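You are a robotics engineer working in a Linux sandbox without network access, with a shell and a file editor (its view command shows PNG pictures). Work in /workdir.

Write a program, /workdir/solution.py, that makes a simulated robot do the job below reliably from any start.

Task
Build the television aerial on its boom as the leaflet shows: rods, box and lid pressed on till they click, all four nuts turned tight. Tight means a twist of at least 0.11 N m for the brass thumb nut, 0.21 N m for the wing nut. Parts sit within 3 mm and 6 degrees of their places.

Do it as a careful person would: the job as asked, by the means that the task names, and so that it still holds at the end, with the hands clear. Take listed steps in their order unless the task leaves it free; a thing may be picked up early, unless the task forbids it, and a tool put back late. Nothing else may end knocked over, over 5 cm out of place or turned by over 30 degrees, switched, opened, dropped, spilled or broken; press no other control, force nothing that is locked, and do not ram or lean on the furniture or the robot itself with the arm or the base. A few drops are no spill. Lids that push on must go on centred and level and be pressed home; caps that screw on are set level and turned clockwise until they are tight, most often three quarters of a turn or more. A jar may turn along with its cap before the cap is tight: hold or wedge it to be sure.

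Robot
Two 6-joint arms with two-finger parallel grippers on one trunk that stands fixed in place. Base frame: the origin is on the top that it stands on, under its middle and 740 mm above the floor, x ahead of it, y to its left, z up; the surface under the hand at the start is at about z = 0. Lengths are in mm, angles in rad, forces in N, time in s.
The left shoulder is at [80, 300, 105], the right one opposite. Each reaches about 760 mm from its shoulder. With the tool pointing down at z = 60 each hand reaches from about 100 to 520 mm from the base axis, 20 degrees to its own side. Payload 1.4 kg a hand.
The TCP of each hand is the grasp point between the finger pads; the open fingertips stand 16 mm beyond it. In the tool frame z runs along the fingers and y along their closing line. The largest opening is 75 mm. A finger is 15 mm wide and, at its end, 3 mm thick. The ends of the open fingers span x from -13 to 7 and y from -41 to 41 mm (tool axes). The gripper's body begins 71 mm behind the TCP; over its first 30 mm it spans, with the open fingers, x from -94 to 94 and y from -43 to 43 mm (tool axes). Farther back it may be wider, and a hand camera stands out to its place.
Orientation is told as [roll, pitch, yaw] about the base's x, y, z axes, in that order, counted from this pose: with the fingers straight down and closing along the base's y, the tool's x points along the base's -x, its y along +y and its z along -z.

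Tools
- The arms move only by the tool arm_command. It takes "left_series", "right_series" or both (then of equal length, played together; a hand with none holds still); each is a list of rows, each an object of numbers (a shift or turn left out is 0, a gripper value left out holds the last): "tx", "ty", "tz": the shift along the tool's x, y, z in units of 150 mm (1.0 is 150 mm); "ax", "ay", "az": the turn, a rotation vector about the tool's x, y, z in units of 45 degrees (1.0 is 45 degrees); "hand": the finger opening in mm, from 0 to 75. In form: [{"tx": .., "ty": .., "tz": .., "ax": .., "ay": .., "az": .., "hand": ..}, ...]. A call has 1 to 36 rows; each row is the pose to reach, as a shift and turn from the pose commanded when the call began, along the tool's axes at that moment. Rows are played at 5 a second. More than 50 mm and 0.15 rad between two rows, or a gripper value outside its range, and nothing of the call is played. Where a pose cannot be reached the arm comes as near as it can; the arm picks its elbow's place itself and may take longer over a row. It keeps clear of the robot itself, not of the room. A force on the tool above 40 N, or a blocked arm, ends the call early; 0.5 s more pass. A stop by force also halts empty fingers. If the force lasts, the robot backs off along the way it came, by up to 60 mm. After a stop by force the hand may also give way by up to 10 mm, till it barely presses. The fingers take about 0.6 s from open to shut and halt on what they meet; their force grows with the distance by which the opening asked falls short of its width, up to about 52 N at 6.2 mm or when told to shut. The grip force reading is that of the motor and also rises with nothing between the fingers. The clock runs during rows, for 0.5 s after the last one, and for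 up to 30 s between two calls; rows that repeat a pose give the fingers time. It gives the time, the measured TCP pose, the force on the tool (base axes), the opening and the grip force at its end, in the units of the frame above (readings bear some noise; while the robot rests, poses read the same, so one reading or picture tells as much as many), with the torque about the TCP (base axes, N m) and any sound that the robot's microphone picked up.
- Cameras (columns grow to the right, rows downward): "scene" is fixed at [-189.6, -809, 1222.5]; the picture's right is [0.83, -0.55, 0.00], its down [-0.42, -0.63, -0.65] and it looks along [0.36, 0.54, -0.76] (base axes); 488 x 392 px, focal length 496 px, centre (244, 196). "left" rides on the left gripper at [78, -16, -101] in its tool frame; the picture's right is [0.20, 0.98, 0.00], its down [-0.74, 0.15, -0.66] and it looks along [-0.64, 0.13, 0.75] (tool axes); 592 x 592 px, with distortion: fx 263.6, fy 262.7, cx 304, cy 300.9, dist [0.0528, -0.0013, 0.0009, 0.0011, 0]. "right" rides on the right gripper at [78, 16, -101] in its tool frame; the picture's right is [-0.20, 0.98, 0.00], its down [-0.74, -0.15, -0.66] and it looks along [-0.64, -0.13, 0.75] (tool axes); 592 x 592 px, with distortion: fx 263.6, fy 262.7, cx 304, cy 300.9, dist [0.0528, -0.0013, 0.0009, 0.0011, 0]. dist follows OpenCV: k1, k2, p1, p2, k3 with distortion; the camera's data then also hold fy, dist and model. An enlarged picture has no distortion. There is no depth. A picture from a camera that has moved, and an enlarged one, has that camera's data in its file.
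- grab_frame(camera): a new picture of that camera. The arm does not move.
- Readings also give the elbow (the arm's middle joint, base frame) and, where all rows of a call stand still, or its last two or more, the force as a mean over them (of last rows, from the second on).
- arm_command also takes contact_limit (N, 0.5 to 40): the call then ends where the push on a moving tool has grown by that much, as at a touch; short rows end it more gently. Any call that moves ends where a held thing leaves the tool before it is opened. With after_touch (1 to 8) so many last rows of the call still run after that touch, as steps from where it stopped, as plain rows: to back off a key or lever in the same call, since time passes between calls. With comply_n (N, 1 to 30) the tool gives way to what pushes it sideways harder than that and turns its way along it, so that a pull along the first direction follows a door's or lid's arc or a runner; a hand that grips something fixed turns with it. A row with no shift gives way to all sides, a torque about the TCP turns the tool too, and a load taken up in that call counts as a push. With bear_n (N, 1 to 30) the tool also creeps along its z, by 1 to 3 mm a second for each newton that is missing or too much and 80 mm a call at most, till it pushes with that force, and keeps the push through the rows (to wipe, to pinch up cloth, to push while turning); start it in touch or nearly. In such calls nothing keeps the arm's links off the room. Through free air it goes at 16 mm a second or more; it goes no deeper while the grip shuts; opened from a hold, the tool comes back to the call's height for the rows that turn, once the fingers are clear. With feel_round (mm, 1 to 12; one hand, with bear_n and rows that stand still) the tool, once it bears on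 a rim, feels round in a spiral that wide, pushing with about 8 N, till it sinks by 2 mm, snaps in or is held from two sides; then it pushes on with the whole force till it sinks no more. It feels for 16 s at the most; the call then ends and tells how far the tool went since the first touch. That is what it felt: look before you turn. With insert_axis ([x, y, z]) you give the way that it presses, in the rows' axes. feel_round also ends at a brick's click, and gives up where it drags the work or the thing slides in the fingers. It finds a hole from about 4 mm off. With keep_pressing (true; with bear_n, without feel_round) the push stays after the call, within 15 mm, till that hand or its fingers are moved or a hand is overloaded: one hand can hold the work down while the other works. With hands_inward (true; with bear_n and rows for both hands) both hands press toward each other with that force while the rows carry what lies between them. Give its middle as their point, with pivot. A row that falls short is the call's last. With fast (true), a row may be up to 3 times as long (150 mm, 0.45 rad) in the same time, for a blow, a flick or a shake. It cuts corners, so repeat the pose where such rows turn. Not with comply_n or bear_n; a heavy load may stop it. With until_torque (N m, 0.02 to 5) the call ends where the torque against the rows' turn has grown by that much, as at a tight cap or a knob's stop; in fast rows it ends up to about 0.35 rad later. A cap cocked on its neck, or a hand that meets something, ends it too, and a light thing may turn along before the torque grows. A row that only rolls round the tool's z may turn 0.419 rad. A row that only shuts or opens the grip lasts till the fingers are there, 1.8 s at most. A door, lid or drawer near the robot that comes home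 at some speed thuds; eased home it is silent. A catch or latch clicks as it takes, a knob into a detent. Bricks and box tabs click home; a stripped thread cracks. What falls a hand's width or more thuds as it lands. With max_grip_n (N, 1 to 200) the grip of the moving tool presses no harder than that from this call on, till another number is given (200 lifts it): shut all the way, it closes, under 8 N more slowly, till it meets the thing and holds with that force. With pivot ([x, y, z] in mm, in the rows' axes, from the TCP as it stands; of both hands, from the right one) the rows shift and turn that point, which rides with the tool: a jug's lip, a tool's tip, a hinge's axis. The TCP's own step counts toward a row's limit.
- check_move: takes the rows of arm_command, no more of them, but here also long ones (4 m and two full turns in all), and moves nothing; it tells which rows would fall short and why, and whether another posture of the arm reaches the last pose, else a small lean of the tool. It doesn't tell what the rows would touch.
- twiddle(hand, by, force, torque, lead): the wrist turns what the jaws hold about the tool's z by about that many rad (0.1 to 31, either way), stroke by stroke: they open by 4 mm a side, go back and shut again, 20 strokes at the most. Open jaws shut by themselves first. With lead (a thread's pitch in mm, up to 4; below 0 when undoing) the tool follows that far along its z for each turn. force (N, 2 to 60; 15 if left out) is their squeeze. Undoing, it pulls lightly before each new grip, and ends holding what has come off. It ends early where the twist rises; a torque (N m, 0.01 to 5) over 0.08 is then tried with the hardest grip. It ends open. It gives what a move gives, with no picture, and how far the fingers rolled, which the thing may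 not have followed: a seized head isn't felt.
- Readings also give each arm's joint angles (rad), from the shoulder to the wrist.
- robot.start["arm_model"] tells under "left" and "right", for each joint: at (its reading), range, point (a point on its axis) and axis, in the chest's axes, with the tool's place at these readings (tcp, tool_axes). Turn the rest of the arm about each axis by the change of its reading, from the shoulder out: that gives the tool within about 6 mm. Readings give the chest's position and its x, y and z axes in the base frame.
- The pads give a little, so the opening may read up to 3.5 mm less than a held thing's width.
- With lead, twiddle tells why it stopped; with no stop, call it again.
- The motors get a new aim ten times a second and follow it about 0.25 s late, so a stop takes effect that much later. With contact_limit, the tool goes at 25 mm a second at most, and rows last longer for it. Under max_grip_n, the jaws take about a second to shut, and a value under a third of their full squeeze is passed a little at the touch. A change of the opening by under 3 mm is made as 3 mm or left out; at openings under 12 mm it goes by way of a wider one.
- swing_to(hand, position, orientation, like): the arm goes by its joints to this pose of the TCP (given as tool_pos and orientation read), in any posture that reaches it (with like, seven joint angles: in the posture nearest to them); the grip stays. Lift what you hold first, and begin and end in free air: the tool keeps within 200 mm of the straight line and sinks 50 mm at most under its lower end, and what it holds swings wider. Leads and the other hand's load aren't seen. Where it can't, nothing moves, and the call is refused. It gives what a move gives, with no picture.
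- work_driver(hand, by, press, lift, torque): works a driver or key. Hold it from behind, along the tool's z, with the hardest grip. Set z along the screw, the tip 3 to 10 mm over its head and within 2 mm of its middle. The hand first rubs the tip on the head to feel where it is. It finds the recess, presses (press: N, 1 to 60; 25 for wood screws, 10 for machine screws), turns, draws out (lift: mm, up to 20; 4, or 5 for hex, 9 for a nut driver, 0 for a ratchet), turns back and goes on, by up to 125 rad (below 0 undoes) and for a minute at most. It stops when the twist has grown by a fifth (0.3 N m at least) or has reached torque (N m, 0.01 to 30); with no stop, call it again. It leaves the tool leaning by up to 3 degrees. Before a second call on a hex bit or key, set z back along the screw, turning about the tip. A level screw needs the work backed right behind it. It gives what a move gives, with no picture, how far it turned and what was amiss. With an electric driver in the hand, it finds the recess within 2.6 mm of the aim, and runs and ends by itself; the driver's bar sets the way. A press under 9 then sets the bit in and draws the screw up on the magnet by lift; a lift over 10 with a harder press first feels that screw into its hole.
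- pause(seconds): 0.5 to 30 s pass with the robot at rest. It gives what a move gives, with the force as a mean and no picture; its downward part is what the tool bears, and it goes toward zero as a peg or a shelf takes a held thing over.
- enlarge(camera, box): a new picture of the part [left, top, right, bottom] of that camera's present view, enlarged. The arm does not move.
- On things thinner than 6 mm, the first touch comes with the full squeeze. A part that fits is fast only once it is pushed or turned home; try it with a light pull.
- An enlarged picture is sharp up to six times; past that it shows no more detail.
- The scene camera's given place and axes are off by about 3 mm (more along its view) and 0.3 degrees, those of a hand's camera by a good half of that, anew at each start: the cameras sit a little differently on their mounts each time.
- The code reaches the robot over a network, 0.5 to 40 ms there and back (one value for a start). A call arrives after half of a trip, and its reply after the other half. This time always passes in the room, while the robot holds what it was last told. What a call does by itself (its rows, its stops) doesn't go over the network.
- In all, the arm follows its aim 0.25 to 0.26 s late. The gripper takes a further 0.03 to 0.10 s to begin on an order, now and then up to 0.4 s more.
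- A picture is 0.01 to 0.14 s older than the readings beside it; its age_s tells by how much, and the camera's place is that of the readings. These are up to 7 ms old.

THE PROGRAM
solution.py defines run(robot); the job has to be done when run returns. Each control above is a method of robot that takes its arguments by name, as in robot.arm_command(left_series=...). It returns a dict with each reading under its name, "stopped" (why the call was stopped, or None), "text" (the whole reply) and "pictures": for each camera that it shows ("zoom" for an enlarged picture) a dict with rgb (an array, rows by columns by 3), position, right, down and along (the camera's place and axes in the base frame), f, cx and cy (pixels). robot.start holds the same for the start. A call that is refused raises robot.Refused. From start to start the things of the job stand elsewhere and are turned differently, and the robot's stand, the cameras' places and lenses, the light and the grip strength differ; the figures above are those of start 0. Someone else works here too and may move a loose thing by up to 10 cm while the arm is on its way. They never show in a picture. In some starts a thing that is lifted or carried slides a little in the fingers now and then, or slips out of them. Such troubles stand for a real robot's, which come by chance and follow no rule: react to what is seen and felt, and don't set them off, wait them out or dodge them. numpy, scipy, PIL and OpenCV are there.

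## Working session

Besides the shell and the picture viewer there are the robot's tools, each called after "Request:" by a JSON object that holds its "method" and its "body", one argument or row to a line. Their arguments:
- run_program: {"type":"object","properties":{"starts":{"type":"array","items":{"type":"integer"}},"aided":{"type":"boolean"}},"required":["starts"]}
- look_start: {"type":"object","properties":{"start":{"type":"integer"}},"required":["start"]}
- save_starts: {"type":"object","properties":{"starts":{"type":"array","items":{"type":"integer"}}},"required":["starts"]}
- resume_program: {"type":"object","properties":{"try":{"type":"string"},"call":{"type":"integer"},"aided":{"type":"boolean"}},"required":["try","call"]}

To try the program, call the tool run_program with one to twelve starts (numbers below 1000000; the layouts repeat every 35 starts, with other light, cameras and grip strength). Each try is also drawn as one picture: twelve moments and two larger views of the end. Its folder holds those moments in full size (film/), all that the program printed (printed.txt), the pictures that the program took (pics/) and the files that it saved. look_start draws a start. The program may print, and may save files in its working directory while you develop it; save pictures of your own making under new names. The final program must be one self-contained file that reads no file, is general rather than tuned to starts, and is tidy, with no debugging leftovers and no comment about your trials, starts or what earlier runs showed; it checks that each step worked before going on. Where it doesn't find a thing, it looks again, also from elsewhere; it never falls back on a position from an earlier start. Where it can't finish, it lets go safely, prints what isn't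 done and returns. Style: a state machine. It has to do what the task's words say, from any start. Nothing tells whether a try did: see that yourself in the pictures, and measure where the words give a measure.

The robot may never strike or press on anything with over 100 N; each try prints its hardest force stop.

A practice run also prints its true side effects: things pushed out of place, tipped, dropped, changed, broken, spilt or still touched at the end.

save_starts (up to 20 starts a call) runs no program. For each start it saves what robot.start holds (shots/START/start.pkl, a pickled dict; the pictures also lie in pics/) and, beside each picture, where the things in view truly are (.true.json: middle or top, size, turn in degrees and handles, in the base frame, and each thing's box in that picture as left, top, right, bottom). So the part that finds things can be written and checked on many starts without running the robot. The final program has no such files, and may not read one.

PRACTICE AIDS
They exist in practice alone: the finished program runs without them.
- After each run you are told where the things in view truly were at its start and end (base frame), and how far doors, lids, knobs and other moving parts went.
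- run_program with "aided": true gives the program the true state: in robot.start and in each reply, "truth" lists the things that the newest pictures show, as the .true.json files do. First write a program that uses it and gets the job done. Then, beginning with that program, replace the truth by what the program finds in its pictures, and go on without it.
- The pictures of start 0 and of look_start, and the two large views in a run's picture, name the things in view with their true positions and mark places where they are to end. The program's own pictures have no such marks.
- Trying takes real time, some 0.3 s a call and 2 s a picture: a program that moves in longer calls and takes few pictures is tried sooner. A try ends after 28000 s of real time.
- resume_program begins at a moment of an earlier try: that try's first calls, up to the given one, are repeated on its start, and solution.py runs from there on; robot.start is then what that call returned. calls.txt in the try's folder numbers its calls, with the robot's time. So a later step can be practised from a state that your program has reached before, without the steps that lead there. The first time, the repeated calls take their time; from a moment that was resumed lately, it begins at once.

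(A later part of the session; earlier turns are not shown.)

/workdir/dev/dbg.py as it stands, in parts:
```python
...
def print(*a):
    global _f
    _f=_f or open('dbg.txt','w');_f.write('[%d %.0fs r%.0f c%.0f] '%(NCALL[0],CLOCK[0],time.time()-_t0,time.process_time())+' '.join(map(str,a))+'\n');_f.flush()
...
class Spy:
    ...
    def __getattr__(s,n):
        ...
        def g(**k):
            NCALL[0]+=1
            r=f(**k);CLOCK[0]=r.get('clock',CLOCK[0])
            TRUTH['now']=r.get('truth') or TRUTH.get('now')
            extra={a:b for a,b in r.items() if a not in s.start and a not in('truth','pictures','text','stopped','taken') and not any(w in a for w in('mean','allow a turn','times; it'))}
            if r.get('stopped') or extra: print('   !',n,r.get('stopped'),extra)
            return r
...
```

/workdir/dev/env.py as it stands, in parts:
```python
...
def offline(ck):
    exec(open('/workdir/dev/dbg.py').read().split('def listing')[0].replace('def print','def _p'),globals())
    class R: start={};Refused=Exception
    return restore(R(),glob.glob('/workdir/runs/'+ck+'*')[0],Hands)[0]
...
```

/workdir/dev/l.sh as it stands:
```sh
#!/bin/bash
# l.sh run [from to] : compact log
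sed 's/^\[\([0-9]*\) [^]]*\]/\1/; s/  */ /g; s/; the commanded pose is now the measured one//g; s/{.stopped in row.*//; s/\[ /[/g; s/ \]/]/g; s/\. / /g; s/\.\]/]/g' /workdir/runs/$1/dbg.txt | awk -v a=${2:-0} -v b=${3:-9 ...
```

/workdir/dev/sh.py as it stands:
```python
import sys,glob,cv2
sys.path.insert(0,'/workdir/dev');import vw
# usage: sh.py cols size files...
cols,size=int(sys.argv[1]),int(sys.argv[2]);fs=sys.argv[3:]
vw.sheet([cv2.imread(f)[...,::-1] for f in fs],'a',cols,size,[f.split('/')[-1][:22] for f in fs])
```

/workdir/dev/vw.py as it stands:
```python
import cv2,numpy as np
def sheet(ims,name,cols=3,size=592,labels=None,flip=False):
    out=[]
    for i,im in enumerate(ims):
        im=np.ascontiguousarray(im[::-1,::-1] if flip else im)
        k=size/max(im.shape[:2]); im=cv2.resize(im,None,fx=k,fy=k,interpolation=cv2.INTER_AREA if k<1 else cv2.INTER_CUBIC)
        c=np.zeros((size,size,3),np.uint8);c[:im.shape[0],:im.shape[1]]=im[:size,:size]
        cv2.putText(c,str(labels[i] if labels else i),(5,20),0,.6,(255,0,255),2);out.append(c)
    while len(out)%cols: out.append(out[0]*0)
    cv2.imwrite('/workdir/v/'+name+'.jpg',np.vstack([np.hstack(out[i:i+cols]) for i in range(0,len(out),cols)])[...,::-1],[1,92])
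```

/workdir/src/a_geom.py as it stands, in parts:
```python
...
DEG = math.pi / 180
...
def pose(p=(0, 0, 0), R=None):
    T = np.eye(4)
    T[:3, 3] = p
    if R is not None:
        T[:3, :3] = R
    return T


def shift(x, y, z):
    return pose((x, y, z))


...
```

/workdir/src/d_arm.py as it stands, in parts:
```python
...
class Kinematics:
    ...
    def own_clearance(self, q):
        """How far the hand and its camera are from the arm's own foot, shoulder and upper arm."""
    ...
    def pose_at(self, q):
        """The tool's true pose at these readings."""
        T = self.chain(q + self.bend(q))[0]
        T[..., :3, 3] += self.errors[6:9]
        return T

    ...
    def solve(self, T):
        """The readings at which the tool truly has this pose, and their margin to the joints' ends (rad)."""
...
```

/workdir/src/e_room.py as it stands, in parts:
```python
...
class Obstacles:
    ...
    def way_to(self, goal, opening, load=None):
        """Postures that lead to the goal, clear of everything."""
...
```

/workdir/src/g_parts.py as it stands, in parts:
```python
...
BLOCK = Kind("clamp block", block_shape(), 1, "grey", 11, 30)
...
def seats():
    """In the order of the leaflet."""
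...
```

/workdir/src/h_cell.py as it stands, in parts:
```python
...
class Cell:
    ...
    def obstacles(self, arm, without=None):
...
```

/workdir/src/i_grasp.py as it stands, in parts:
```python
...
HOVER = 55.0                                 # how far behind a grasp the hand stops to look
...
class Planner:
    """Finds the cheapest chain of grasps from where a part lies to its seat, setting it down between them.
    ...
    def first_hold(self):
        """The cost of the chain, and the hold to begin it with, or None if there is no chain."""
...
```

```bash
cd /workdir && W=200 dev/l.sh 037_start7 130 230 | tail -62; echo; W=160 dev/l.sh 037_start9 130 200 | tail -24
```

```text
147 chain clamp block [740 383 12] tilt 0 cost 3.76 left w 20 z [0.75 -0.21 -0.63] 
147 > approach clamp block
151 refind clamp block 0.75 moved [1.83 -3.53 -12.1 -0.42 0.45 -0.48] vs rest [-11.56 -0.33 1.38]
151 hold.follow [1.83 -3.53 -12.1 -0.42 0.45 -0.48] floor -12.3 score 0.81
151 notice +unknown thing[623 445 8] 0.00 +unknown thing[616 413 8] 0.00
151 > pick clamp block
153 hold.follow [-0.41 3.02 2.03 0.26 -0.05 0.26] floor -10.3 score 0.89
169 settled [-0.22 1.79 2.16] -> [3.2 -0.5 3.32 -0.15 -1.07 -0.42] calls 15 F [2.5 -0.4 1.2]
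169 pick: the fingers met something at the clamp block
169 > recover clamp block
171 > look_round clamp block
174 notice +clamp block[742 381 -1] 0.88 -unknown thing[616 413 8]
174 > choose clamp block
174 chain clamp block [742 381 12] tilt 1 cost 4.48 left w 20 z [0.74 0.14 -0.66] 
174 > approach clamp block
177 refind clamp block 0.78 moved [-0.96 1.37 -10.02 0.63 -0.24 0.83] vs rest [-9.39 0.49 0.92]
177 hold.follow [-0.96 1.37 -10.02 0.63 -0.24 0.83] floor -10.0 score 0.89
177 > pick clamp block
179 hold.follow [0.81 0.22 -0.85 -0.44 0.44 -0.32] floor -11.0 score 0.88
192 settled [1.42 0.32 5.46] -> [-0.79 0.02 0.14 0.04 0.21 0.14] calls 12 F [-0.6 0.2 -0.8]
193 pick: the fingers did not shut on the clamp block
193 > recover clamp block
196 > look_round clamp block
199 notice +clamp block[761 412 2] 0.67 -unknown thing[623 445 8]
199 > choose clamp block
199 chain clamp block [761 412 11] tilt 0 cost 3.78 left w 20 z [0.74 0.27 -0.62] 
199 > approach clamp block
202 refind clamp block 0.77 moved [1.44 -0.48 -10.52 -0.13 0.68 -0.01] vs rest [-10.35 -0.14 0.96]
202 hold.follow [1.44 -0.48 -10.52 -0.13 0.68 -0.01] floor -11.0 score 0.88
202 > pick clamp block
204 hold.follow [0.64 0.54 -0.17 0.12 0.4 0.01] floor -11.3 score 0.9
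214 settled [1.38 -0.52 7.25] -> [-0.41 0.29 -0.66 0.17 0.14 0.15] calls 9 F [7.7 0.4 0.6]
215 pick: a pose is out of reach
215 > recover clamp block
216 > recover_load clamp block
216 recover_load: a pose is out of reach
216 > recover clamp block
217 > recover_load clamp block
217 recover_load: a pose is out of reach
217 > recover clamp block
218 > recover_load clamp block
218 recover_load: a pose is out of reach
218 > recover clamp block
219 > recover_load clamp block
219 recover_load: a pose is out of reach
219 > recover clamp block
220 > recover_load clamp block
220 recover_load: a pose is out of reach
220 > recover clamp block
221 > recover_load clamp block
221 recover_load: a pose is out of reach
221 > recover clamp block
222 > recover_load clamp block
222 recover_load: a pose is out of reach
222 > recover clamp block
223 > recover_load clamp block
223 recover_load: a pose is out of reach
223 > finish clamp block
223 finish: a pose is out of reach
223 > finish clamp block
228 > report clamp block
228 Not done: clamp block, strap, wing nut, wing nut, box base, dipole, board, thumb nut, thumb nut, lid, reflector, rod, rod, rod, rod, rod, rod, rod, rod

173 > choose clamp block
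173 chain clamp block [689 573 11] tilt 0 cost inf
173 > look_round clamp block
176 notice +clamp block[690 573 3] 0.73 -unknown thing[680 525 8]
176 > choose clamp block
176 chain clamp block [690 573 11] tilt 0 cost inf
176 > look_round clamp block
179 notice +unknown thing[518 450 8] 0.00 +unknown thing[713 571 8] 0.00 +unknown thing[717 602 8] 0.00 +unknown thing[656 544 8] 0.00
182 notice +unknown thing[679 525 8] 0.00 -unknown thing[656 544 8]
185 notice +unknown thing[719 580 8] 0.00 -unknown thing[713 571 8] -unknown thing[717 602 8]
188 notice +clamp block[691 573 2] 0.73 -unknown thing[518 450 8] -unknown thing[679 525 8] -unknown thing[719 580 8]
188 > choose clamp block
188 chain clamp block [691 573 11] tilt 0 cost inf
188 > look_round clamp block
191 notice +clamp block[689 571 1] 0.72
191 > choose clamp block
191 chain clamp block [689 571 11] tilt 0 cost inf
191 > look_round clamp block
194 notice +clamp block[690 570 3] 0.71
194 > choose clamp block
194 chain clamp block [690 570 11] tilt 0 cost inf
194 > look_round clamp block
197 notice +unknown thing[519 451 8] 0.00 +unknown thing[715 568 8] 0.00 +unknown thing[722 593 8] 0.00 +unknown thing[654 544 8] 0.00
200 notice +unknown thing[675 524 8] 0.00 -unknown thing[654 544 8]
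```

```bash
cd /workdir && export OMP_NUM_THREADS=1 && ls runs/037_start7/pics | tail -22 | tr '\n' ' '; grep -n "enlarge\|grab" runs/037_start7/calls.txt | tail -16 | cut -c1-60 | tr '\n' ';'; ls runs/037_start7/d01[5-9]* runs/037_start7/d02*; ls runs/037_start7/film
```

```text
164_zoom.json 164_zoom.png 167_zoom.json 167_zoom.png 176_zoom.json 176_zoom.png 181_left.json 181_left.png 183_zoom.json 183_zoom.png 205_zoom.json 205_zoom.png 209_left.json 209_left.png 211_zoom.json 211_zoom.png 232_zoom.json 232_zoom.png 235_left.json 235_left.png 237_zoom.json 237_zoom.png 116:116 214.3 s enlarge;119:119 218.4 s enlarge;122:122 221.1 s enlarge;125:125 226.1 s enlarge;133:133 243.8 s enlarge;136:136 249.9 s enlarge;139:139 252.8 s enlarge;147:147 270.7 s enlarge;151:151 282.8 s grab_frame;153:153 286.5 s enlarge;174:174 308.1 s enlarge;177:177 315.7 s grab_frame;179:179 317.9 s enlarge;199:199 340.6 s enlarge;202:202 347.8 s grab_frame;204:204 349.5 s enlarge;runs/037_start7/d0151_015_hover_clamp_block.jpg
runs/037_start7/d0151_016_notice.jpg
runs/037_start7/d0174_017_notice.jpg
runs/037_start7/d0177_018_hover_clamp_block.jpg
runs/037_start7/d0199_019_notice.jpg
runs/037_start7/d0202_020_hover_clamp_block.jpg
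00_0s.png
01_12s.png
02_32s.png
03_54s.png
04_83s.png
05_103s.png
06_140s.png
07_171s.png
08_217s.png
09_267s.png
10_333s.png
11_382s.png
```

```bash
cd /workdir && export OMP_NUM_THREADS=1 && R=runs/037_start7; python dev/sh.py 3 440 $R/d0151_015* $R/pics/183_zoom.png $R/d0177* $R/pics/211_zoom.png $R/d0202* $R/pics/237_zoom.png
```

```text
(no output)
```

View /workdir/v/a.jpg

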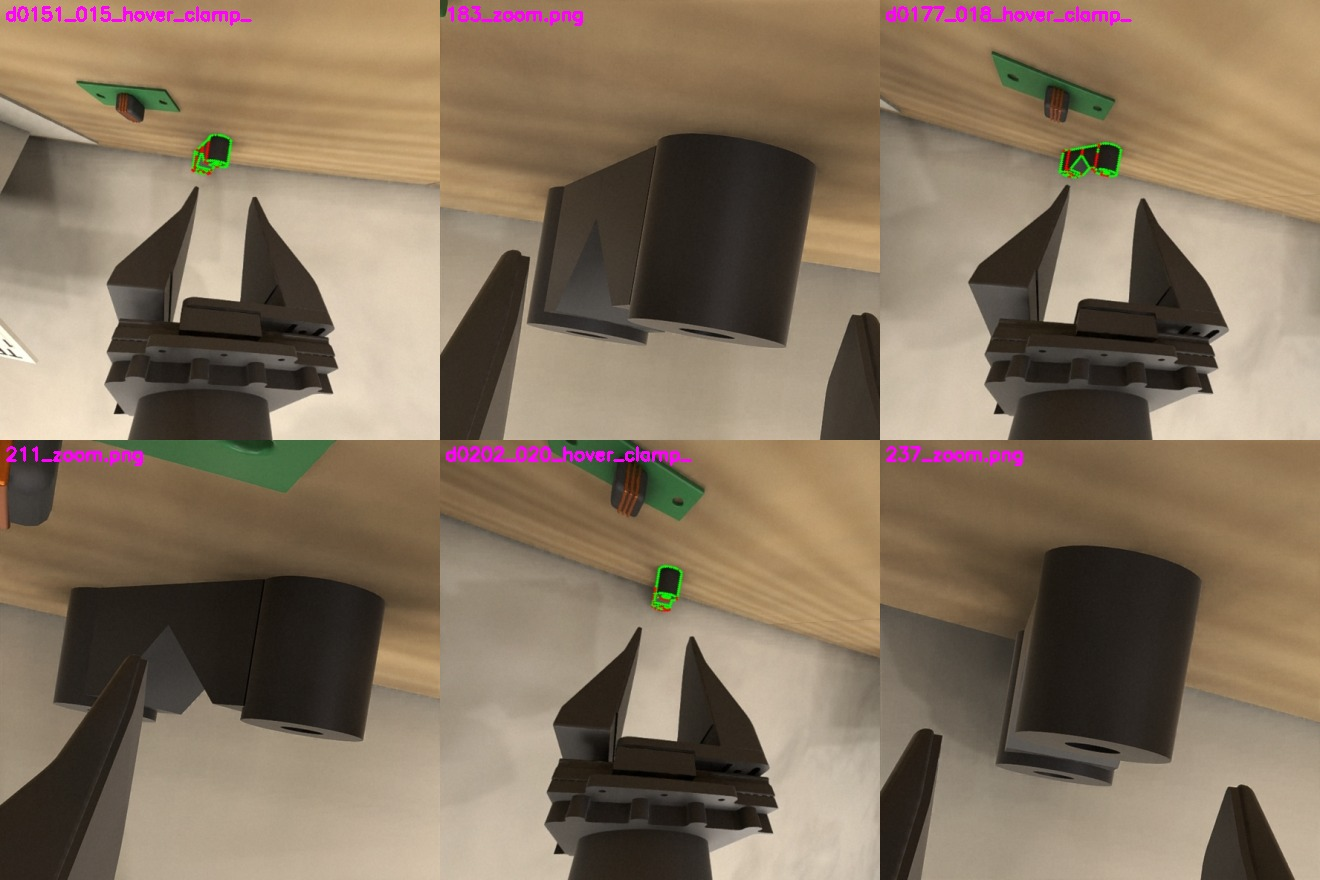

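```bash
cd /workdir && W=150 dev/l.sh 037_start6 1872 1891 | grep -v "^[0-9]* >" | tail -8; echo ---17; W=170 dev/l.sh 037_start17 1440 1470 | grep -v "^[0-9]* >" | tail -22; echo ---10;  W=150 dev/l.sh 037_start10 2290 2361 | grep -v "^[0-9]* >" | grep -E "chain|refind" | tail -8; echo ---11;  W=150 dev/l.sh 037_start11 2660 2871 | grep -v "^[0-9]* >" | grep -E "chain|refind|:" | tail -12;  echo ---13; W=150 dev/l.sh 037_start13 1300 1500 | grep -v "^[0-9]* >" | grep -E "chain|refind|:" | tail -8
```

```text
1876 true T[330, -40, 34] 89 0
1876 chain rod [187 -265 8] tilt 90 cost 3.72 left w 24 z [0.26 -0.43 -0.86] 
1882 refind rod 0.82 moved [0.11 -0.85 4.21 0.49 0.1 0.1] vs rest [4.36 -0.01 0.63]
1882 hold.follow [0.11 -0.85 4.21 0.49 0.1 0.1] floor 4.2 score 0.83
1884 hold.follow [-4.64 -0.63 -1.09 0.31 0.29 -0.18] floor 3.0 score 0.83
1889 settled [0.63 -0.5 3.02] -> [-0.15 -0.88 0.32 -0.03 0.27 -0.09] calls 4 F [-1.1 6.6 -1.6]
1890 pick: a pose is out of reach
1891 recover_load: a pose is out of reach
---17
1442 ! arm_command None {'heard': 'snap'}
1443 pressed True snap p [321.9 10.4 50.2] F [0 -1.7 1.4] aim-m [-0 -4 0 1 -0 -2] gap 15.0
1446 at_seat [-0.1 0.1 -0.6 1.2 -1.2 0.7] [0.7, 0.67, 0.64, 0.8]
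1446 true T[330, 10, 34] -89 0
1446 chain rod [156 -239 8] tilt 90 cost 3.82 right w 6 z [-0.27 -0.43 -0.86] 
1451 refind rod 0.78 moved [0.32 1.04 1.96 0.07 0.23 -0.03] vs rest [2.01 -0.21 0.16]
1451 hold.follow [0.32 1.04 1.96 0.07 0.23 -0.03] floor 1.9 score 0.8
1453 hold.follow [-0.2 -0.22 0.54 -0.03 0.09 0.47] floor 2.5 score 0.77
1454 settled [-0.78 -0.17 0.28] -> [-0.78 -0.17 0.28 0.03 -0 0.11] calls 0 F [-1.4 -1.6 -0.7]
1457 held rod True [0.77, 0.81] G [0.3 -0.4 -0.4 -1.1 0.5 -0.3] gap 4.9
1457 dest ([158.0, -96.0, 8.0], 90)
1458 put_down: there is no clear way
1460 dest ([158.0, -96.0, 8.0], 90)
1465 ! arm_command None {'right hand out of reach, approached as far as the arm can': "row 1 (row 1: the arm would meet the robot's body; short by 9.0 mm and 0.0 rad)"}
1465 put_down: a move with the rod was stopped: right hand out of reach, approached as far as the arm can
1467 dest ([158.0, -96.0, 8.0], 90)
---10
---11
2857 ! arm_command None {'stops so far': '1, the hardest at 40 N'}
2858 ! swing_to None {'stops so far': '1, the hardest at 40 N'}
2859 ! arm_command None {'stops so far': '1, the hardest at 40 N'}
2861 ! swing_to None {'stops so far': '1, the hardest at 40 N'}
2862 ! arm_command None {'stops so far': '1, the hardest at 40 N'}
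2864 ! swing_to None {'stops so far': '1, the hardest at 40 N'}
2865 ! arm_command None {'stops so far': '1, the hardest at 40 N'}
2867 ! swing_to None {'stops so far': '1, the hardest at 40 N'}
2868 ! arm_command None {'stops so far': '1, the hardest at 40 N'}
2870 ! swing_to None {'stops so far': '1, the hardest at 40 N'}
2871 ! arm_command None {'stops so far': '1, the hardest at 40 N'}
2871 Not done: rod
---13
1448 chain thumb nut [255 36 9] tilt 0 cost inf
1456 chain thumb nut [256 35 9] tilt 0 cost inf
1463 chain thumb nut [256 38 10] tilt 13 cost inf
1466 chain thumb nut [257 36 9] tilt 0 cost inf
1474 chain thumb nut [256 35 9] tilt 1 cost inf
1481 chain thumb nut [256 37 9] tilt 2 cost inf
1484 chain thumb nut [261 38 7] tilt 90 cost inf
1495 Not done: thumb nut, lid, reflector, rod, rod, rod, rod, rod, rod, rod, rod
```

```bash
cd /workdir && sed -i "s/'allow a turn','times; it'/'allow a turn','times; it','stops so far'/" dev/dbg.py && sed -i 's#/workdir/runs/$1/dbg.txt |#/workdir/runs/$1/dbg.txt | grep -v "None {.stops so far.: .[^}]*}" |#' dev/l.sh; f(){ W=130 dev/l.sh $1 $2 $3 | grep -v "^[0-9]* >" | grep -E "$4" | ${5:-tail -12}; }; echo --10; f 037_start10 1900 2361 "chain|notice|> " "tail -12"; echo --11; f 037_start11 2500 2871 "chain|notice|refind|pick:" "tail -22"; echo --13; f 037_start13 0 1400 "thumb nut ?\[" "head -20"; W=100 dev/l.sh 037_start10 90 200 | grep -E "^[0-9]+ (rod|unknown)"
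```

```text
--10
2057 chain rod [295 -470 8] tilt 90 cost 1.62 right w 24 z [0.37 -0.63 -0.68] 
2076 settled [-1 0.99 -1.84] -> [0.64 0.26 -0.45 0.18 0.13 0.22] calls 13 F [-1.1 -0.1 -0.1]
2086 chain rod [330 -465 16] tilt 0 cost 0.00 right w 16 z [0 0 -1] M
2089 notice +unknown thing[254 -580 8] 0.00
2092 settled [-0.52 0.2 0.25] -> [-0.52 0.2 0.25 0.59 -0.03 -0.33] calls 0 F [3.3 -1.7 -0.6]
2119 notice -unknown thing[254 -580 8]
2193 notice +unknown thing[246 -584 8] 0.00
2196 notice -unknown thing[246 -584 8]
2294 notice +unknown thing[469 177 8] 0.00 +unknown thing[392 208 8] 0.00
2297 notice -unknown thing[469 177 8] -unknown thing[392 208 8]
2346 notice +unknown thing[553 -237 8] 0.00
2359 notice +unknown thing[245 -584 8] 0.00
--11
2636 notice +unknown thing[603 -556 8] 0.00
2639 notice +unknown thing[597 -553 8] 0.00 +unknown thing[589 -527 8] 0.00 -unknown thing[603 -556 8]
2642 notice -unknown thing[597 -553 8] -unknown thing[589 -527 8]
2648 notice +unknown thing[593 -535 8] 0.00
2663 notice +unknown thing[80 -374 8] 0.00 -unknown thing[90 -391 8]
2668 notice -unknown thing[694 315 8] -unknown thing[707 286 8] -unknown thing[688 430 8] -unknown thing[720 334 8] -unknown thing
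2671 notice -unknown thing[560 459 8] -unknown thing[479 520 8]
2676 notice -unknown thing[543 -248 8]
2679 notice -unknown thing[393 -253 8]
2682 notice -unknown thing[593 -535 8]
2753 notice +rod[616 -579 7] 0.85
2753 chain rod [616 -579 8] tilt 90 cost inf
2756 notice +rod[615 -581 5] 0.53
2756 chain rod [615 -581 8] tilt 89 cost 5.47 right w 6 z [0.24 -0.46 -0.85] 
2760 refind rod 0.85 moved [-1.2 -1.75 -2.02 0.35 -0.53 2.95] vs rest [-1.86 0.04 0.09]
2760 chain rod [614 -583 8] tilt 89 cost inf
2766 notice +unknown thing[594 -550 8] 0.00 +unknown thing[587 -519 8] 0.00
2769 notice -unknown thing[594 -550 8] -unknown thing[587 -519 8]
2772 notice +unknown thing[602 -555 8] 0.00
2775 notice +unknown thing[597 -554 8] 0.00 -unknown thing[602 -555 8]
2791 notice -unknown thing[597 -554 8]
2866 notice +unknown thing[596 -550 8] 0.00 +unknown thing[590 -526 8] 0.00
--13
158 thumb nut [218.7 -52.2 9.6] tilt 3 score 0.77 
158 thumb nut [505.3 -284.5 6.9] tilt 3 score 0.81 
811 chain thumb nut [219 -52 9] tilt 3 cost 0.00 left w 14 z [0.05 0.03 -1] M
814 notice +thumb nut[256 35 11] 0.87
814 chain thumb nut [256 35 9] tilt 1 cost inf
814 chain thumb nut [505 -284 9] tilt 3 cost 0.03 right w 14 z [0.04 -0.04 -1] M
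1347 chain thumb nut [256 35 9] tilt 1 cost inf
1350 notice +thumb nut[256 35 10] 0.63
1350 chain thumb nut [256 35 9] tilt 0 cost inf
1353 notice +thumb nut[261 37 7] 0.59
1353 chain thumb nut [261 37 7] tilt 89 cost inf
1361 notice +thumb nut[255 33 8] 0.83 -unknown thing[259 47 8]
1361 chain thumb nut [255 33 9] tilt 0 cost inf
1367 notice +thumb nut[255 37 9] 0.63
1367 chain thumb nut [255 37 9] tilt 1 cost inf
1370 notice +thumb nut[256 36 9] 0.62
1370 chain thumb nut [256 36 9] tilt 0 cost inf
1378 notice +thumb nut[256 35 8] 0.62
1378 chain thumb nut [256 35 9] tilt 0 cost inf
1385 notice +thumb nut[256 37 10] 0.63
```

```bash
cd /workdir && export OMP_NUM_THREADS=1 && R=runs/037_start10; A=$(ls $R/d2359* $R/d2193* $R/d2089*); R=runs/037_start11; B=$(ls $R/d2636* $R/d2756* $R/d2760*hover* $R/d2772* $R/d2866*); python dev/sh.py 3 440 $A $B $(ls runs/037_start13/d0814*notice*)
```

```text
(no output)
```

View /workdir/v/a.jpg

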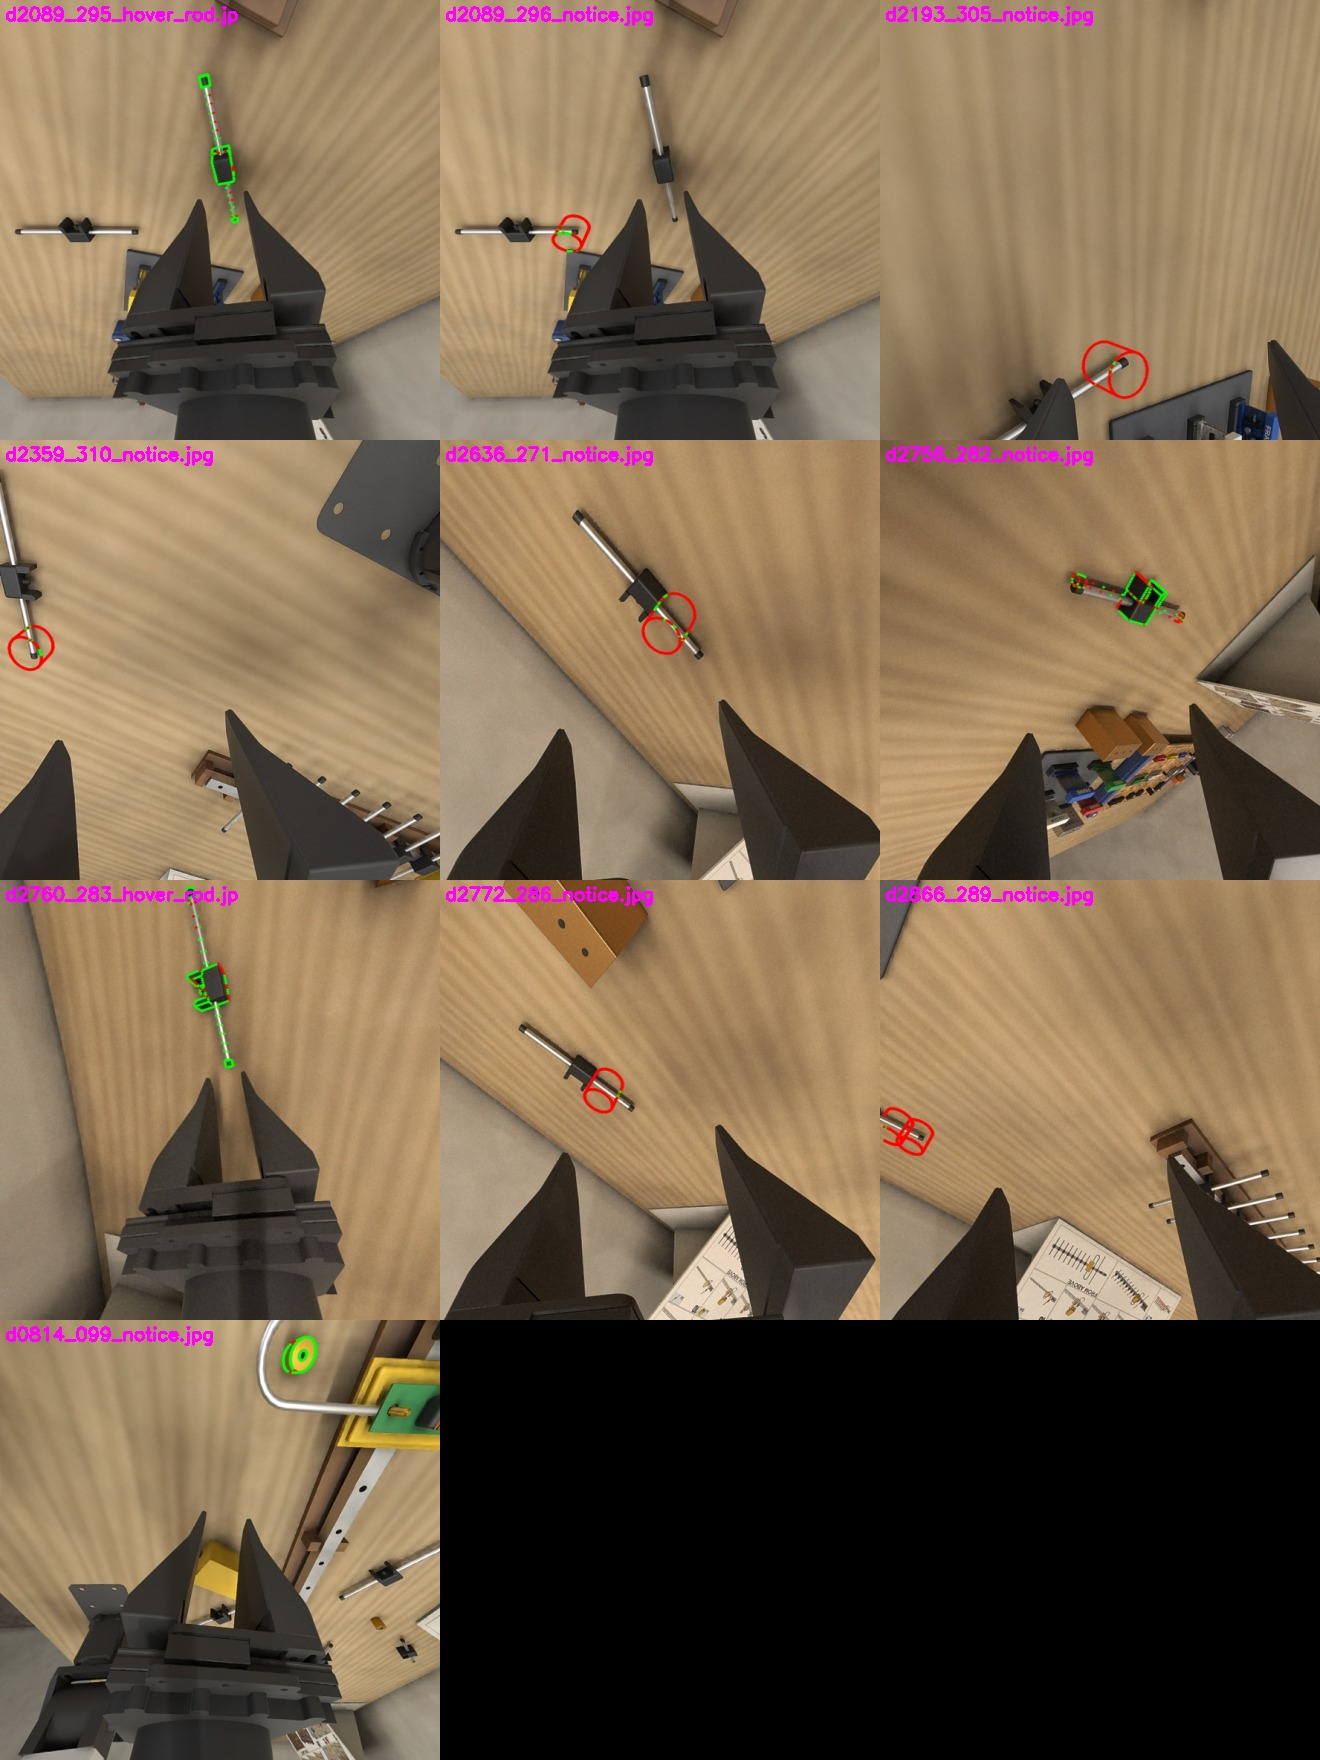

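```bash
cd /workdir && f(){ W=${6:-150} dev/l.sh $1 $2 $3 | grep -v "^[0-9]* >" | grep -E "$4" | ${5:-tail -12}; }; echo --11; f 037_start11 140 175 "." "grep -v tilt.*score" 260 | cut -c1-260 | tail -12; sed -n 155,160p runs/037_start11/calls.txt | cut -c1-100; echo --0; f 037_start0 1765 1850 "." "head -24"
```

```text
--11
152 chain clamp block [493 421 11] tilt 0 cost 0.86 left w 18 z [-0.01 -0 -1] M
158 ! arm_command stopped in row 5 (left hand): the force on the tool passed its limit at 40 N (the readings are from after the stop) {'stops so far': '1, the hardest at 40 N', 'stopped in row 5 (left hand)': 'the force on the tool passed its limit at 40 N (th
158 approach: the left arm was stopped on its way: stopped in row 5 (left hand): the force on the tool passed its limit at 40 N (the readings are from after the stop)
161 notice +clamp block[494 420 6] 0.79
161 chain clamp block [494 420 11] tilt 0 cost 1.39 left w 18 z [-0 0 -1] M
168 refind clamp block 0.86 moved [7.63 6.08 -2.8 -0.03 1.68 0.78] vs rest [-2.66 -0.03 1.9]
168 hold.follow [7.63 6.08 -2.8 -0.03 1.68 0.78] floor -3.9 score 0.79
168 chain clamp block [502 426 12] tilt 1 cost 1.50 left w 18 z [0.47 0.04 -0.88] M
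173 refind clamp block 0.3 moved [-5.59 -6.83 -4.11 -0.07 -1.78 -2.52] vs rest [-2.91 -0.05 0.12]
173 notice +reflector[469 357 -4] 0.66 +unknown thing[459 417 8] 0.00 -reflector[481 361 3]
155 304.1 s swing_to
156 305.7 s arm_command
157 306.6 s swing_to
158 308.4 s arm_command
159 309.2 s swing_to
160 313.7 s arm_command
--0
1768 notice +rod[596 -392 6] 0.66
1768 chain rod [596 -392 8] tilt 89 cost 3.38 right w 24 z [0.7 0.21 -0.68] 
1771 refind rod 0.75 moved [2.36 3.48 -4.42 -0.23 -0.09 -0.8] vs rest [-4.34 -0.1 0.22]
1771 hold.follow [2.36 3.48 -4.42 -0.23 -0.09 -0.8] floor -4.4 score 0.76
1773 hold.follow [0.09 -2.79 0.55 -0.43 0.19 -0.46] floor -3.9 score 0.83
1776 settled [0.14 2.31 -0.53] -> [-0.03 0.41 -0.94 -0.26 0.13 -0.07] calls 2 F [-2.4 0.4 -0.9]
1777 ! arm_command stopped in row 4 (right hand): the held thing left the tool 
1777 pick: the fingers did not shut on the rod
1782 notice +rod[614 -394 6] 0.76
1782 chain rod [614 -394 8] tilt 89 cost 6.83 right w 24 z [0.34 -0.51 -0.79] 
1785 refind rod 0.69 moved [-1.27 -3.75 -3.76 -0.07 0.53 -0.37] vs rest [-3.62 -0.32 1.03]
1785 hold.follow [-1.27 -3.75 -3.76 -0.07 0.53 -0.37] floor -3.9 score 0.83
1792 notice +rod[613 -353 5] 0.71
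1792 chain rod [613 -353 8] tilt 89 cost 2.91 right w 24 z [0.65 0.32 -0.68] 
1795 refind rod 0.69 moved [0.49 -1.22 -3.46 -0.03 0.08 -0.8] vs rest [-3.42 -0.1 0.23]
1795 hold.follow [0.49 -1.22 -3.46 -0.03 0.08 -0.8] floor -3.5 score 0.83
1797 hold.follow [-0.12 0.74 -0.51 -0.23 0.31 -0.06] floor -4.1 score 0.83
1798 settled [-0.16 0.44 0.49] -> [-0.16 0.44 0.49 0.2 0.04 -0.14] calls 0 F [-0.8 -0.1 -0.8]
1799 pick: the fingers did not shut on the rod
1804 notice +rod[635 -353 4] 0.68
1804 chain rod [635 -353 8] tilt 89 cost 2.93 right w 24 z [0.63 0.38 -0.68] 
1807 refind rod 0.68 moved [1.87 3.15 -3.25 -0.32 0.02 -0.79] vs rest [-3.2 -0.23 0.21]
1807 hold.follow [1.87 3.15 -3.25 -0.32 0.02 -0.79] floor -3.3 score 0.83
1809 hold.follow [-0.5 -2.43 -1.02 -0.12 0.34 -0.46] floor -4.4 score 0.83
```

```bash
cd /workdir && export OMP_NUM_THREADS=1 && grep -h "boom \[" runs/037_start*/dbg.txt | cut -d']' -f2- | tr -s ' ' | paste - - | cut -c1-120; R=runs/037_start11; ls $R/film | tr '\n' ' '; python dev/sh.py 3 440 $R/d0161* $R/d0168*hover* $R/d0173*hover* $R/film/00* $R/film/01* $R/d0173*notice*
```

```text
 boom [325.5 32. 0. ] leaflet [576.28 21.71 0. ]	 boom [340.63 20.39 0. ]
 boom [332. -80. 0.] leaflet [586.55 -91.66 0. ]	 boom [325.98 -81.5 0. ]
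 boom [321.5 -84. 0. ] leaflet [582.33 -89.13 0. ]	 boom [324. -73.48 0. ]
 boom [325.5 30. 0. ] leaflet [569.1 -5.03 0. ]	 boom [320.88 23.32 0. ]
 boom [332. -82. 0.] leaflet [593.58 -91.19 0. ]	 boom [327.91 -76.25 0. ]
 boom [316. 18. 0.] leaflet [563.84 -24.08 0. ]	 boom [331.91 17.6 0. ]
 boom [325.5 -40. 0. ] leaflet [574.84 -42.94 0. ]	 boom [321.83 -28.78 0. ]
 boom [336.5 -76. 0. ] leaflet [566.34 -84.18 0. ]	 boom [326.26 -73.64 0. ]
 boom [325. 320. 0.] leaflet [571.45 317.2 0. ]	 boom [324.02 322.3 0. ]
 boom [330. -82. 0.] leaflet [585.51 -89.05 0. ]	 boom [329.92 -79.03 0. ]
 boom [320.5 22. 0. ] leaflet [579.57 18.88 0. ]	 boom [334.07 21.78 0. ]
 boom [325.5 220. 0. ] leaflet [564.63 277.02 0. ]	 boom [331.69 218.63 0. ]
00_0s.png 01_75s.png 02_182s.png 03_460s.png 04_835s.png 05_1165s.png 06_1598s.png 07_2183s.png 08_2842s.png 09_3495s.png 10_4081s.png 11_4645s.png 
```

View /workdir/v/a.jpg

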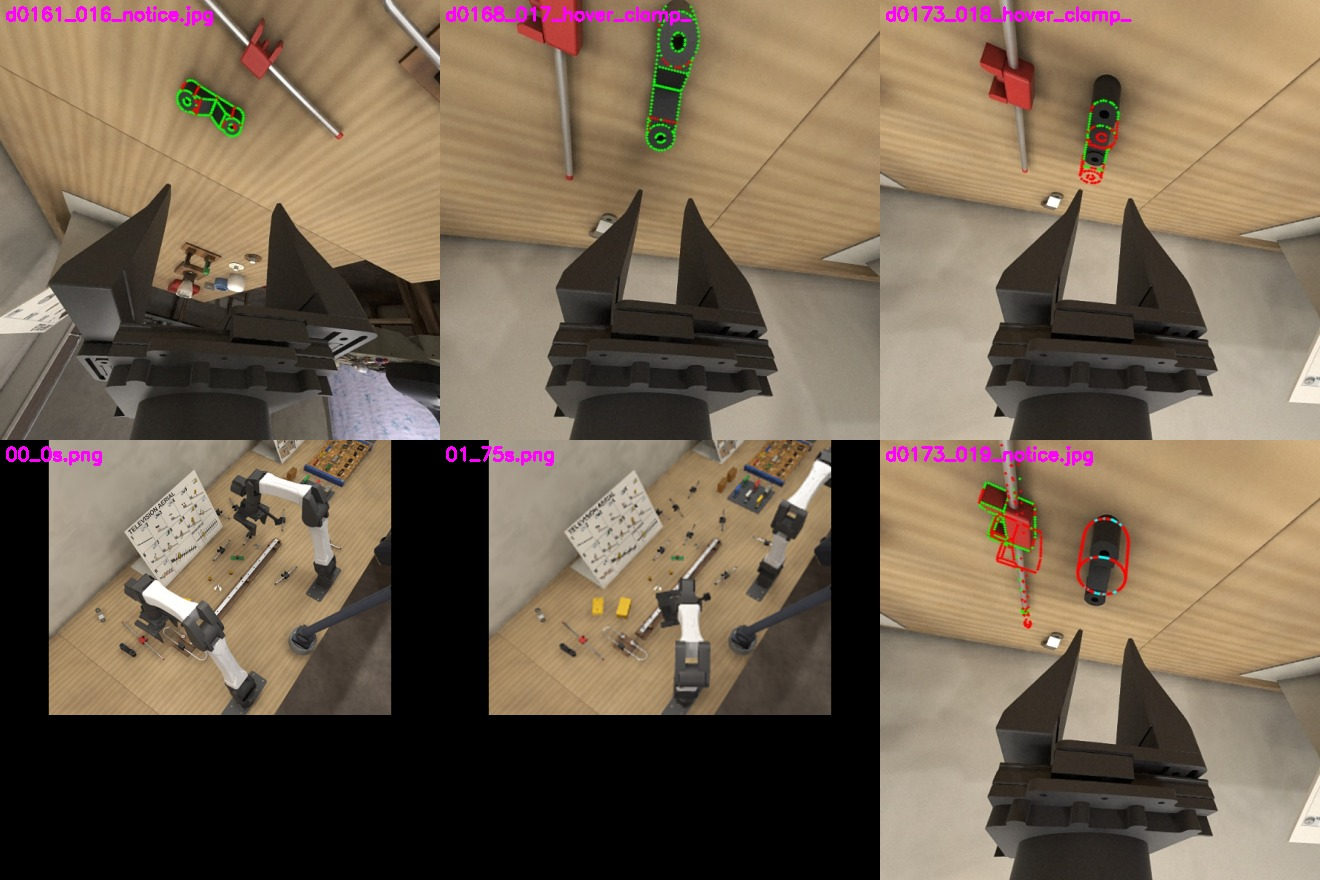

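```bash
cd /workdir && export OMP_NUM_THREADS=1 && ls runs/037_start11/ck01[56]*; sed -n 148,160p runs/037_start11/calls.txt | tr '\n' ';'; cat > dev/t76.py <<'E'
from env import *
for ck in sys.argv[1:]:
    cell=offline(ck)
    for a in cell.arms:
        print(ck,a.side,'*'*(a is cell.active),'q',a.q,'p',a.pose[:3,3].round(),'z',a.pose[:3,2],'x',a.pose[:3,0],'F',a.force,'err',np.r_[a.errors[:6]/DEG,a.errors[6:9],a.errors[9:]/DEG].round(1),'own',a.own_clearance(a.q).round())
E
cd dev; python t76.py 037_start11/ck0152 037_start11/ck0158; cat ../src/f_calib.py | sed -n 60,139p
```

```text
runs/037_start11/ck0152_choose_.pkl
runs/037_start11/ck0158_look_round_clamp_block.pkl
runs/037_start11/ck0158_recover_clamp_block.pkl
runs/037_start11/ck0161_choose_clamp_block.pkl
runs/037_start11/ck0168_choose_clamp_block.pkl
148 290.1 s swing_to;149 292.4 s arm_command;150 293.1 s swing_to;151 298.1 s arm_command;152 298.1 s enlarge;153 299.1 s swing_to;154 303.3 s arm_command;155 304.1 s swing_to;156 305.7 s arm_command;157 306.6 s swing_to;158 308.4 s arm_command;159 309.2 s swing_to;160 313.7 s arm_command;037_start11/ck0152 left * q [-0.26  0.74  0.9   1.24  1.51  1.4 ] p [541. 376.  92.] z [ 0.12  0.01 -0.99] x [ 0.11 -0.99  0.01] F [-4.8 -2.2 -1.8] err [ -0.7   0.4  -1.7   8.5   2.1   0.5  13.5  -3.5 -12.    0.1  -0.    0.6   0.2] own 238.0
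037_start11/ck0152 right  q [-1.55 -0.09  1.35  1.2   1.57  0.  ] p [  57. -634.  295.] z [ 0.01 -0.67 -0.74] x [-0.06  0.74 -0.67] F [ 0.1 -1.6  1.5] err [  1.2  -0.2  -0.2  -2.9   0.9  -1.5 -13.9   2.7   0.6   0.   -0.    0.4   0.4] own 145.0
037_start11/ck0158 left * q [-0.26  1.01  0.55  1.17  1.53 -0.21] p [565. 441.  47.] z [ 0.25  0.07 -0.97] x [-0.97 -0.06 -0.25] F [3.  1.  0.2] err [ -0.7   0.4  -1.7   8.5   2.1   0.5  13.5  -3.5 -12.    0.1  -0.    0.6   0.2] own 155.0
037_start11/ck0158 right  q [-1.55 -0.09  1.35  1.2   1.57  0.  ] p [  57. -634.  295.] z [ 0.01 -0.67 -0.74] x [-0.06  0.74 -0.67] F [ 0.1 -1.6  1.5] err [  1.2  -0.2  -0.2  -2.9   0.9  -1.5 -13.9   2.7   0.6   0.   -0.    0.4   0.4] own 145.0
def level(T):
    """The pose on the table that is nearest to T."""
    return pose((*T[:2, 3], 0), rot(Z * math.atan2(T[1, 0], T[0, 0])))


def mount_camera(arm):
    """Find where the camera sits on the hand, from the way that it sees the open fingers."""
    arm.grip(75)
    shape = fingers(round(arm.opening, 1))
    view = arm.look(carry(arm.pose, shape.points[shape.points[:, 2] > -20]), 1.25)
    view.pose = CAMERA[arm.side]
    found = max((fit(shape, start, [view], trust(2, 0.17), spreads=(3, 2, 1.5, 1, 0.6, 0.3, 0.2), expected=np.eye(4))
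                 for start in [np.eye(4)] + slide(shape, [np.eye(4)], view, 7)), key=lambda f: f.score)
    if found.score > 0.6:
        arm.mount = inv(found.pose) @ CAMERA[arm.side]
    return found.score > 0.6


class Calibration:
    """Least squares over both arms' errors and the boom's place on the table."""

    def __init__(self, arms, boom):
        self.arms, self.boom, self.sightings = arms, boom, []
        self.mean = np.r_[ERROR_MEAN, ERROR_MEAN, boom[:2, 3], math.atan2(boom[1, 0], boom[0, 0])]
        self.spread = np.r_[ERROR_SPREAD, ERROR_SPREAD, 12, 18, 0.5 * DEG]
        self.values, self.covariance = self.mean.copy(), np.diag(self.spread ** 2)

    def slopes(self, arm, q):
        """How the boom, as seen from this posture, departs from its pose with each unknown, and by noise."""
        to_boom = lever(self.boom[:3, 3] - arm.pose_at(q)[:3, 3])
        own = to_boom @ arm.error_slopes(q)
        A = np.zeros((6, len(self.values)))
        first = self.arms.index(arm) * len(ERROR_MEAN)
        A[:, first:first + len(ERROR_MEAN)], A[:, -3:] = own, -np.eye(6)[:, [0, 1, 5]]
        return A, JOINT_NOISE ** 2 * own[:, :6] @ own[:, :6].T + to_boom @ np.linalg.inv(trust(0.3, 0.05)) @ to_boom.T

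    def doubt(self, arm):
        """Covariance of the boom's pose as this arm's camera would see it now."""
        A, noise = self.slopes(arm, arm.q)
        return A @ self.covariance @ A.T + noise

    def slide_along(self, arm, view):
        """An end of the boom may have been hidden from the scene camera: try places all along its line."""
        hand = [(gripper(round(arm.opening)), arm.pose)]
        fits = [seek(BOOM, self.boom @ shift(0, y, 0), view, 2 * self.doubt(arm), hand) for y in range(-160, 161, 40)]
        found = max(fits, key=lambda f: f.score)
        if found.score > 0.55 and abs(found.pose[1, 3] - self.boom[1, 3]) > 35:
            self.boom[1, 3] = self.mean[-2] = self.values[-2] = found.pose[1, 3]
        return found.score > 0.55

    def sight(self, arm, view):
        """Find the boom in a view and add that to what is known.  Returns whether it was found."""
        doubt = self.doubt(arm)
        prior = np.linalg.inv(4 * doubt)
        found = seek(BOOM, self.boom, view, 4 * doubt, [(gripper(round(arm.opening)), arm.pose)])
        if found.score < 0.55 or found.seen < 150:
            return False
        info = found.info + 0.02 * prior
        seen = nudge(self.boom, np.linalg.solve(info, (found.info + prior) @ gap(self.boom, found.pose)))
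        self.sightings.append((arm, arm.q, inv(arm.pose) @ seen, np.linalg.inv(info)))
        self.solve()
        return True

    def solve(self):
        for _ in range(3):
            H, g = np.diag(self.spread ** -2.0), (self.mean - self.values) / self.spread ** 2
            for arm, q, seen, covariance in self.sightings:
                A, noise = self.slopes(arm, q)
                miss, W = gap(arm.pose_at(q) @ seen, self.boom), np.linalg.inv(covariance + noise)
                left = miss if len(self.sightings) > 8 else 0 * miss
                W = W / (1 + left @ W @ left / 30)
                H, g = H + A.T @ W @ A, g + A.T @ W @ miss
            self.covariance = np.linalg.inv(H)
            self.values = self.values + self.covariance @ g
            self.boom = pose((*self.values[-3:-1], 0), rot(Z * self.values[-1]))
            for arm, errors in zip(self.arms, np.split(self.values[:-3], 2)):
                arm.errors = errors
                arm.note(arm.reply)
```

```bash
cd /workdir/dev && export OMP_NUM_THREADS=1 && cat > t77.py <<'E'
from env import *
for ck in ('037_start11/ck0152','037_start11/ck0158_rec','037_start11/ck0161','037_start11/ck0168'):
    cell=offline(ck);a=cell.arms[0]
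    print(ck,'fr',(a.friction*1e3).round(),'droop',(a.droop*1e3).round(),'aim-m',((a.aim-a.motors)*1e3).round(),a.aim_known)
cell=offline('037_start11/ck0152');a=cell.arms[0]
p=[p for p in cell.parts if p.kind is BLOCK][0];c,h=Planner(cell,p,seats()[0]).first_hold()
goal=a.solve(h.tool@shift(0,0,-HOVER));print(goal)
path=cell.obstacles(a).way_to(goal[0],75);print(len(path));print(path[::3]);print(a.pose_at(path[::3])[:,:3,3].round())
print(a.limits)
for r in sorted(glob.glob('/workdir/runs/03[57]_*')):
    f=sorted(glob.glob(r+'/ck*'))[0];d=pickle.load(open(f,'rb'))
    print(r[-11:],*[np.r_[x['errors'][:6]/DEG,x['errors'][6:9]].round(0).astype(int) for x in d['arms']])
E
python t77.py
```

```text
037_start11/ck0152 fr [ 7. 14. 10. 12. 10.  9.] droop [ 2. -3.  6. -2. -1. -0.] aim-m [  0.   7. -14.  10.   4.   2.] True
037_start11/ck0158_rec fr [ 7. 14. 10. 12. 10.  9.] droop [ 2. -3.  6. -2. -1. -0.] aim-m [0. 0. 0. 0. 0. 0.] False
037_start11/ck0161 fr [ 7. 15.  9. 12. 10. 10.] droop [ 2. -2.  6. -2. -1. -1.] aim-m [ 1. -3. -7. -1.  2.  4.] True
037_start11/ck0168 fr [ 7. 15.  9. 12. 10. 10.] droop [ 2. -2.  6. -2. -1. -1.] aim-m [  0.  18. -24. 242.   1.   1.] False
(array([-0.27,  0.77,  0.92,  1.32,  1.53, -0.22]), np.float64(0.2170704111894397))
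15
[[-0.26  0.74  0.9   1.25  1.51  1.29]
 [-0.26  0.75  0.9   1.26  1.51  0.97]
 [-0.26  0.75  0.91  1.28  1.52  0.64]
 [-0.27  0.76  0.91  1.29  1.52  0.32]
 [-0.27  0.77  0.92  1.31  1.53 -0.01]]
[[535. 376.  89.]
 [516. 379.  84.]
 [498. 386.  79.]
 [484. 397.  75.]
 [473. 410.  72.]]
[[-2.58 -1.54  0.03 -1.54  0.03 -2.06]
 [ 3.02  2.06  3.05  1.54  3.11  2.06]]
/035_start1 [ 1  0  0  0  2  0 -1 -2  1] [ 0  0  0  1  1 -1  1  2  1]
035_start14 [  0   0   0  -3   0   2 -11   1   3] [-1  0  0  3 -3 -3  7 -1 -5]
035_start16 [ 1  0 -1  4  3 -3  1 -2 -4] [1 0 0 2 1 0 0 2 0]
035_start17 [ 0  0  0  1  0  0 -1  1  0] [ 0  0  0  2  0  2  2 -2  0]
035_start19 [-1 -1  0  5  0 -1  8  0 -5] [ 1  0  0 -1  0  5 -6  0  2]
/035_start2 [ 0  0  0  1 -1  0  0  2  0] [ 0  0  0  1 -1  5  2 -3  0]
/035_start3 [ 0  0  0  2  1 -3  5 -5  1] [ 1 -1  0 -1  3  0 -5  5  0]
/035_start4 [ 0  0  0 -1  0 -1 -9  1  2] [-1  1 -1  6 -1  4  8 -1 -4]
/035_start5 [ 0  0 -1  1 -1 -5  1 -1 -1] [ 0  0 -1  0  0  2 -2  1 -1]
/035_start7 [ 0  0  0 -1  0  0  2  1  5] [ 1  0  1 -3  1  3 -5 -1  3]
/035_start8 [ 0  0  0 -1  0 -5 -1 -2  2] [0 0 0 0 1 0 2 2 0]
/035_start9 [ 0  0  0 -1  1 -1 -1 -3  3] [ 1  0  0  0  2 -2  0  3 -2]
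/037_start0 [ 1  0  0 -3  2  1 -3  0  3] [ 0  0  0 -2  1 -1  0  1  2]
037_start10 [  2   0   0  -4   2   0 -12   0   3] [-1  0  0  5 -1  0 12  0 -2]
037_start11 [ -1   0  -2   8   2   1  14  -4 -12] [  1   0   0  -3   1  -1 -14   3   1]
037_start12 [ 1  0  0  0  1  3 -6  3  1] [ 0  0  0  4 -1  4  7 -3 -2]
037_start13 [-1  0  0  2 -1 -4  6  0  0] [ 1  0  0 -1  0  1 -6 -1  1]
037_start15 [  1  -1  -1  -3   0   2 -11   4  -2] [-1  0  0  2 -2 -1  8 -3 -2]
037_start17 [ 0  0  0  1  0  0 -1  1  0] [ 0  0  0  2  0  2  2 -2 -2]
037_start19 [-1  0 -1  5  0 -1  8  0 -6] [ 1  0 -1 -1  0  5 -6  0  0]
/037_start3 [ 0  0  0  2  1 -3  6 -5  2] [ 1  0  0 -1  3  0 -6  5  0]
/037_start6 [ 0  0  0  0 -1 -1  3  0  2] [ 1  0  0 -1  1 -1 -3  0  3]
/037_start7 [ 0  1  0 -1  0  0  2  1  5] [ 1  0  1 -3  1  3 -5 -1  3]
/037_start9 [ 0  0  0 -1  1 -1 -1 -3  1] [ 0  0  0  0  2 -2  0  3 -2]
```

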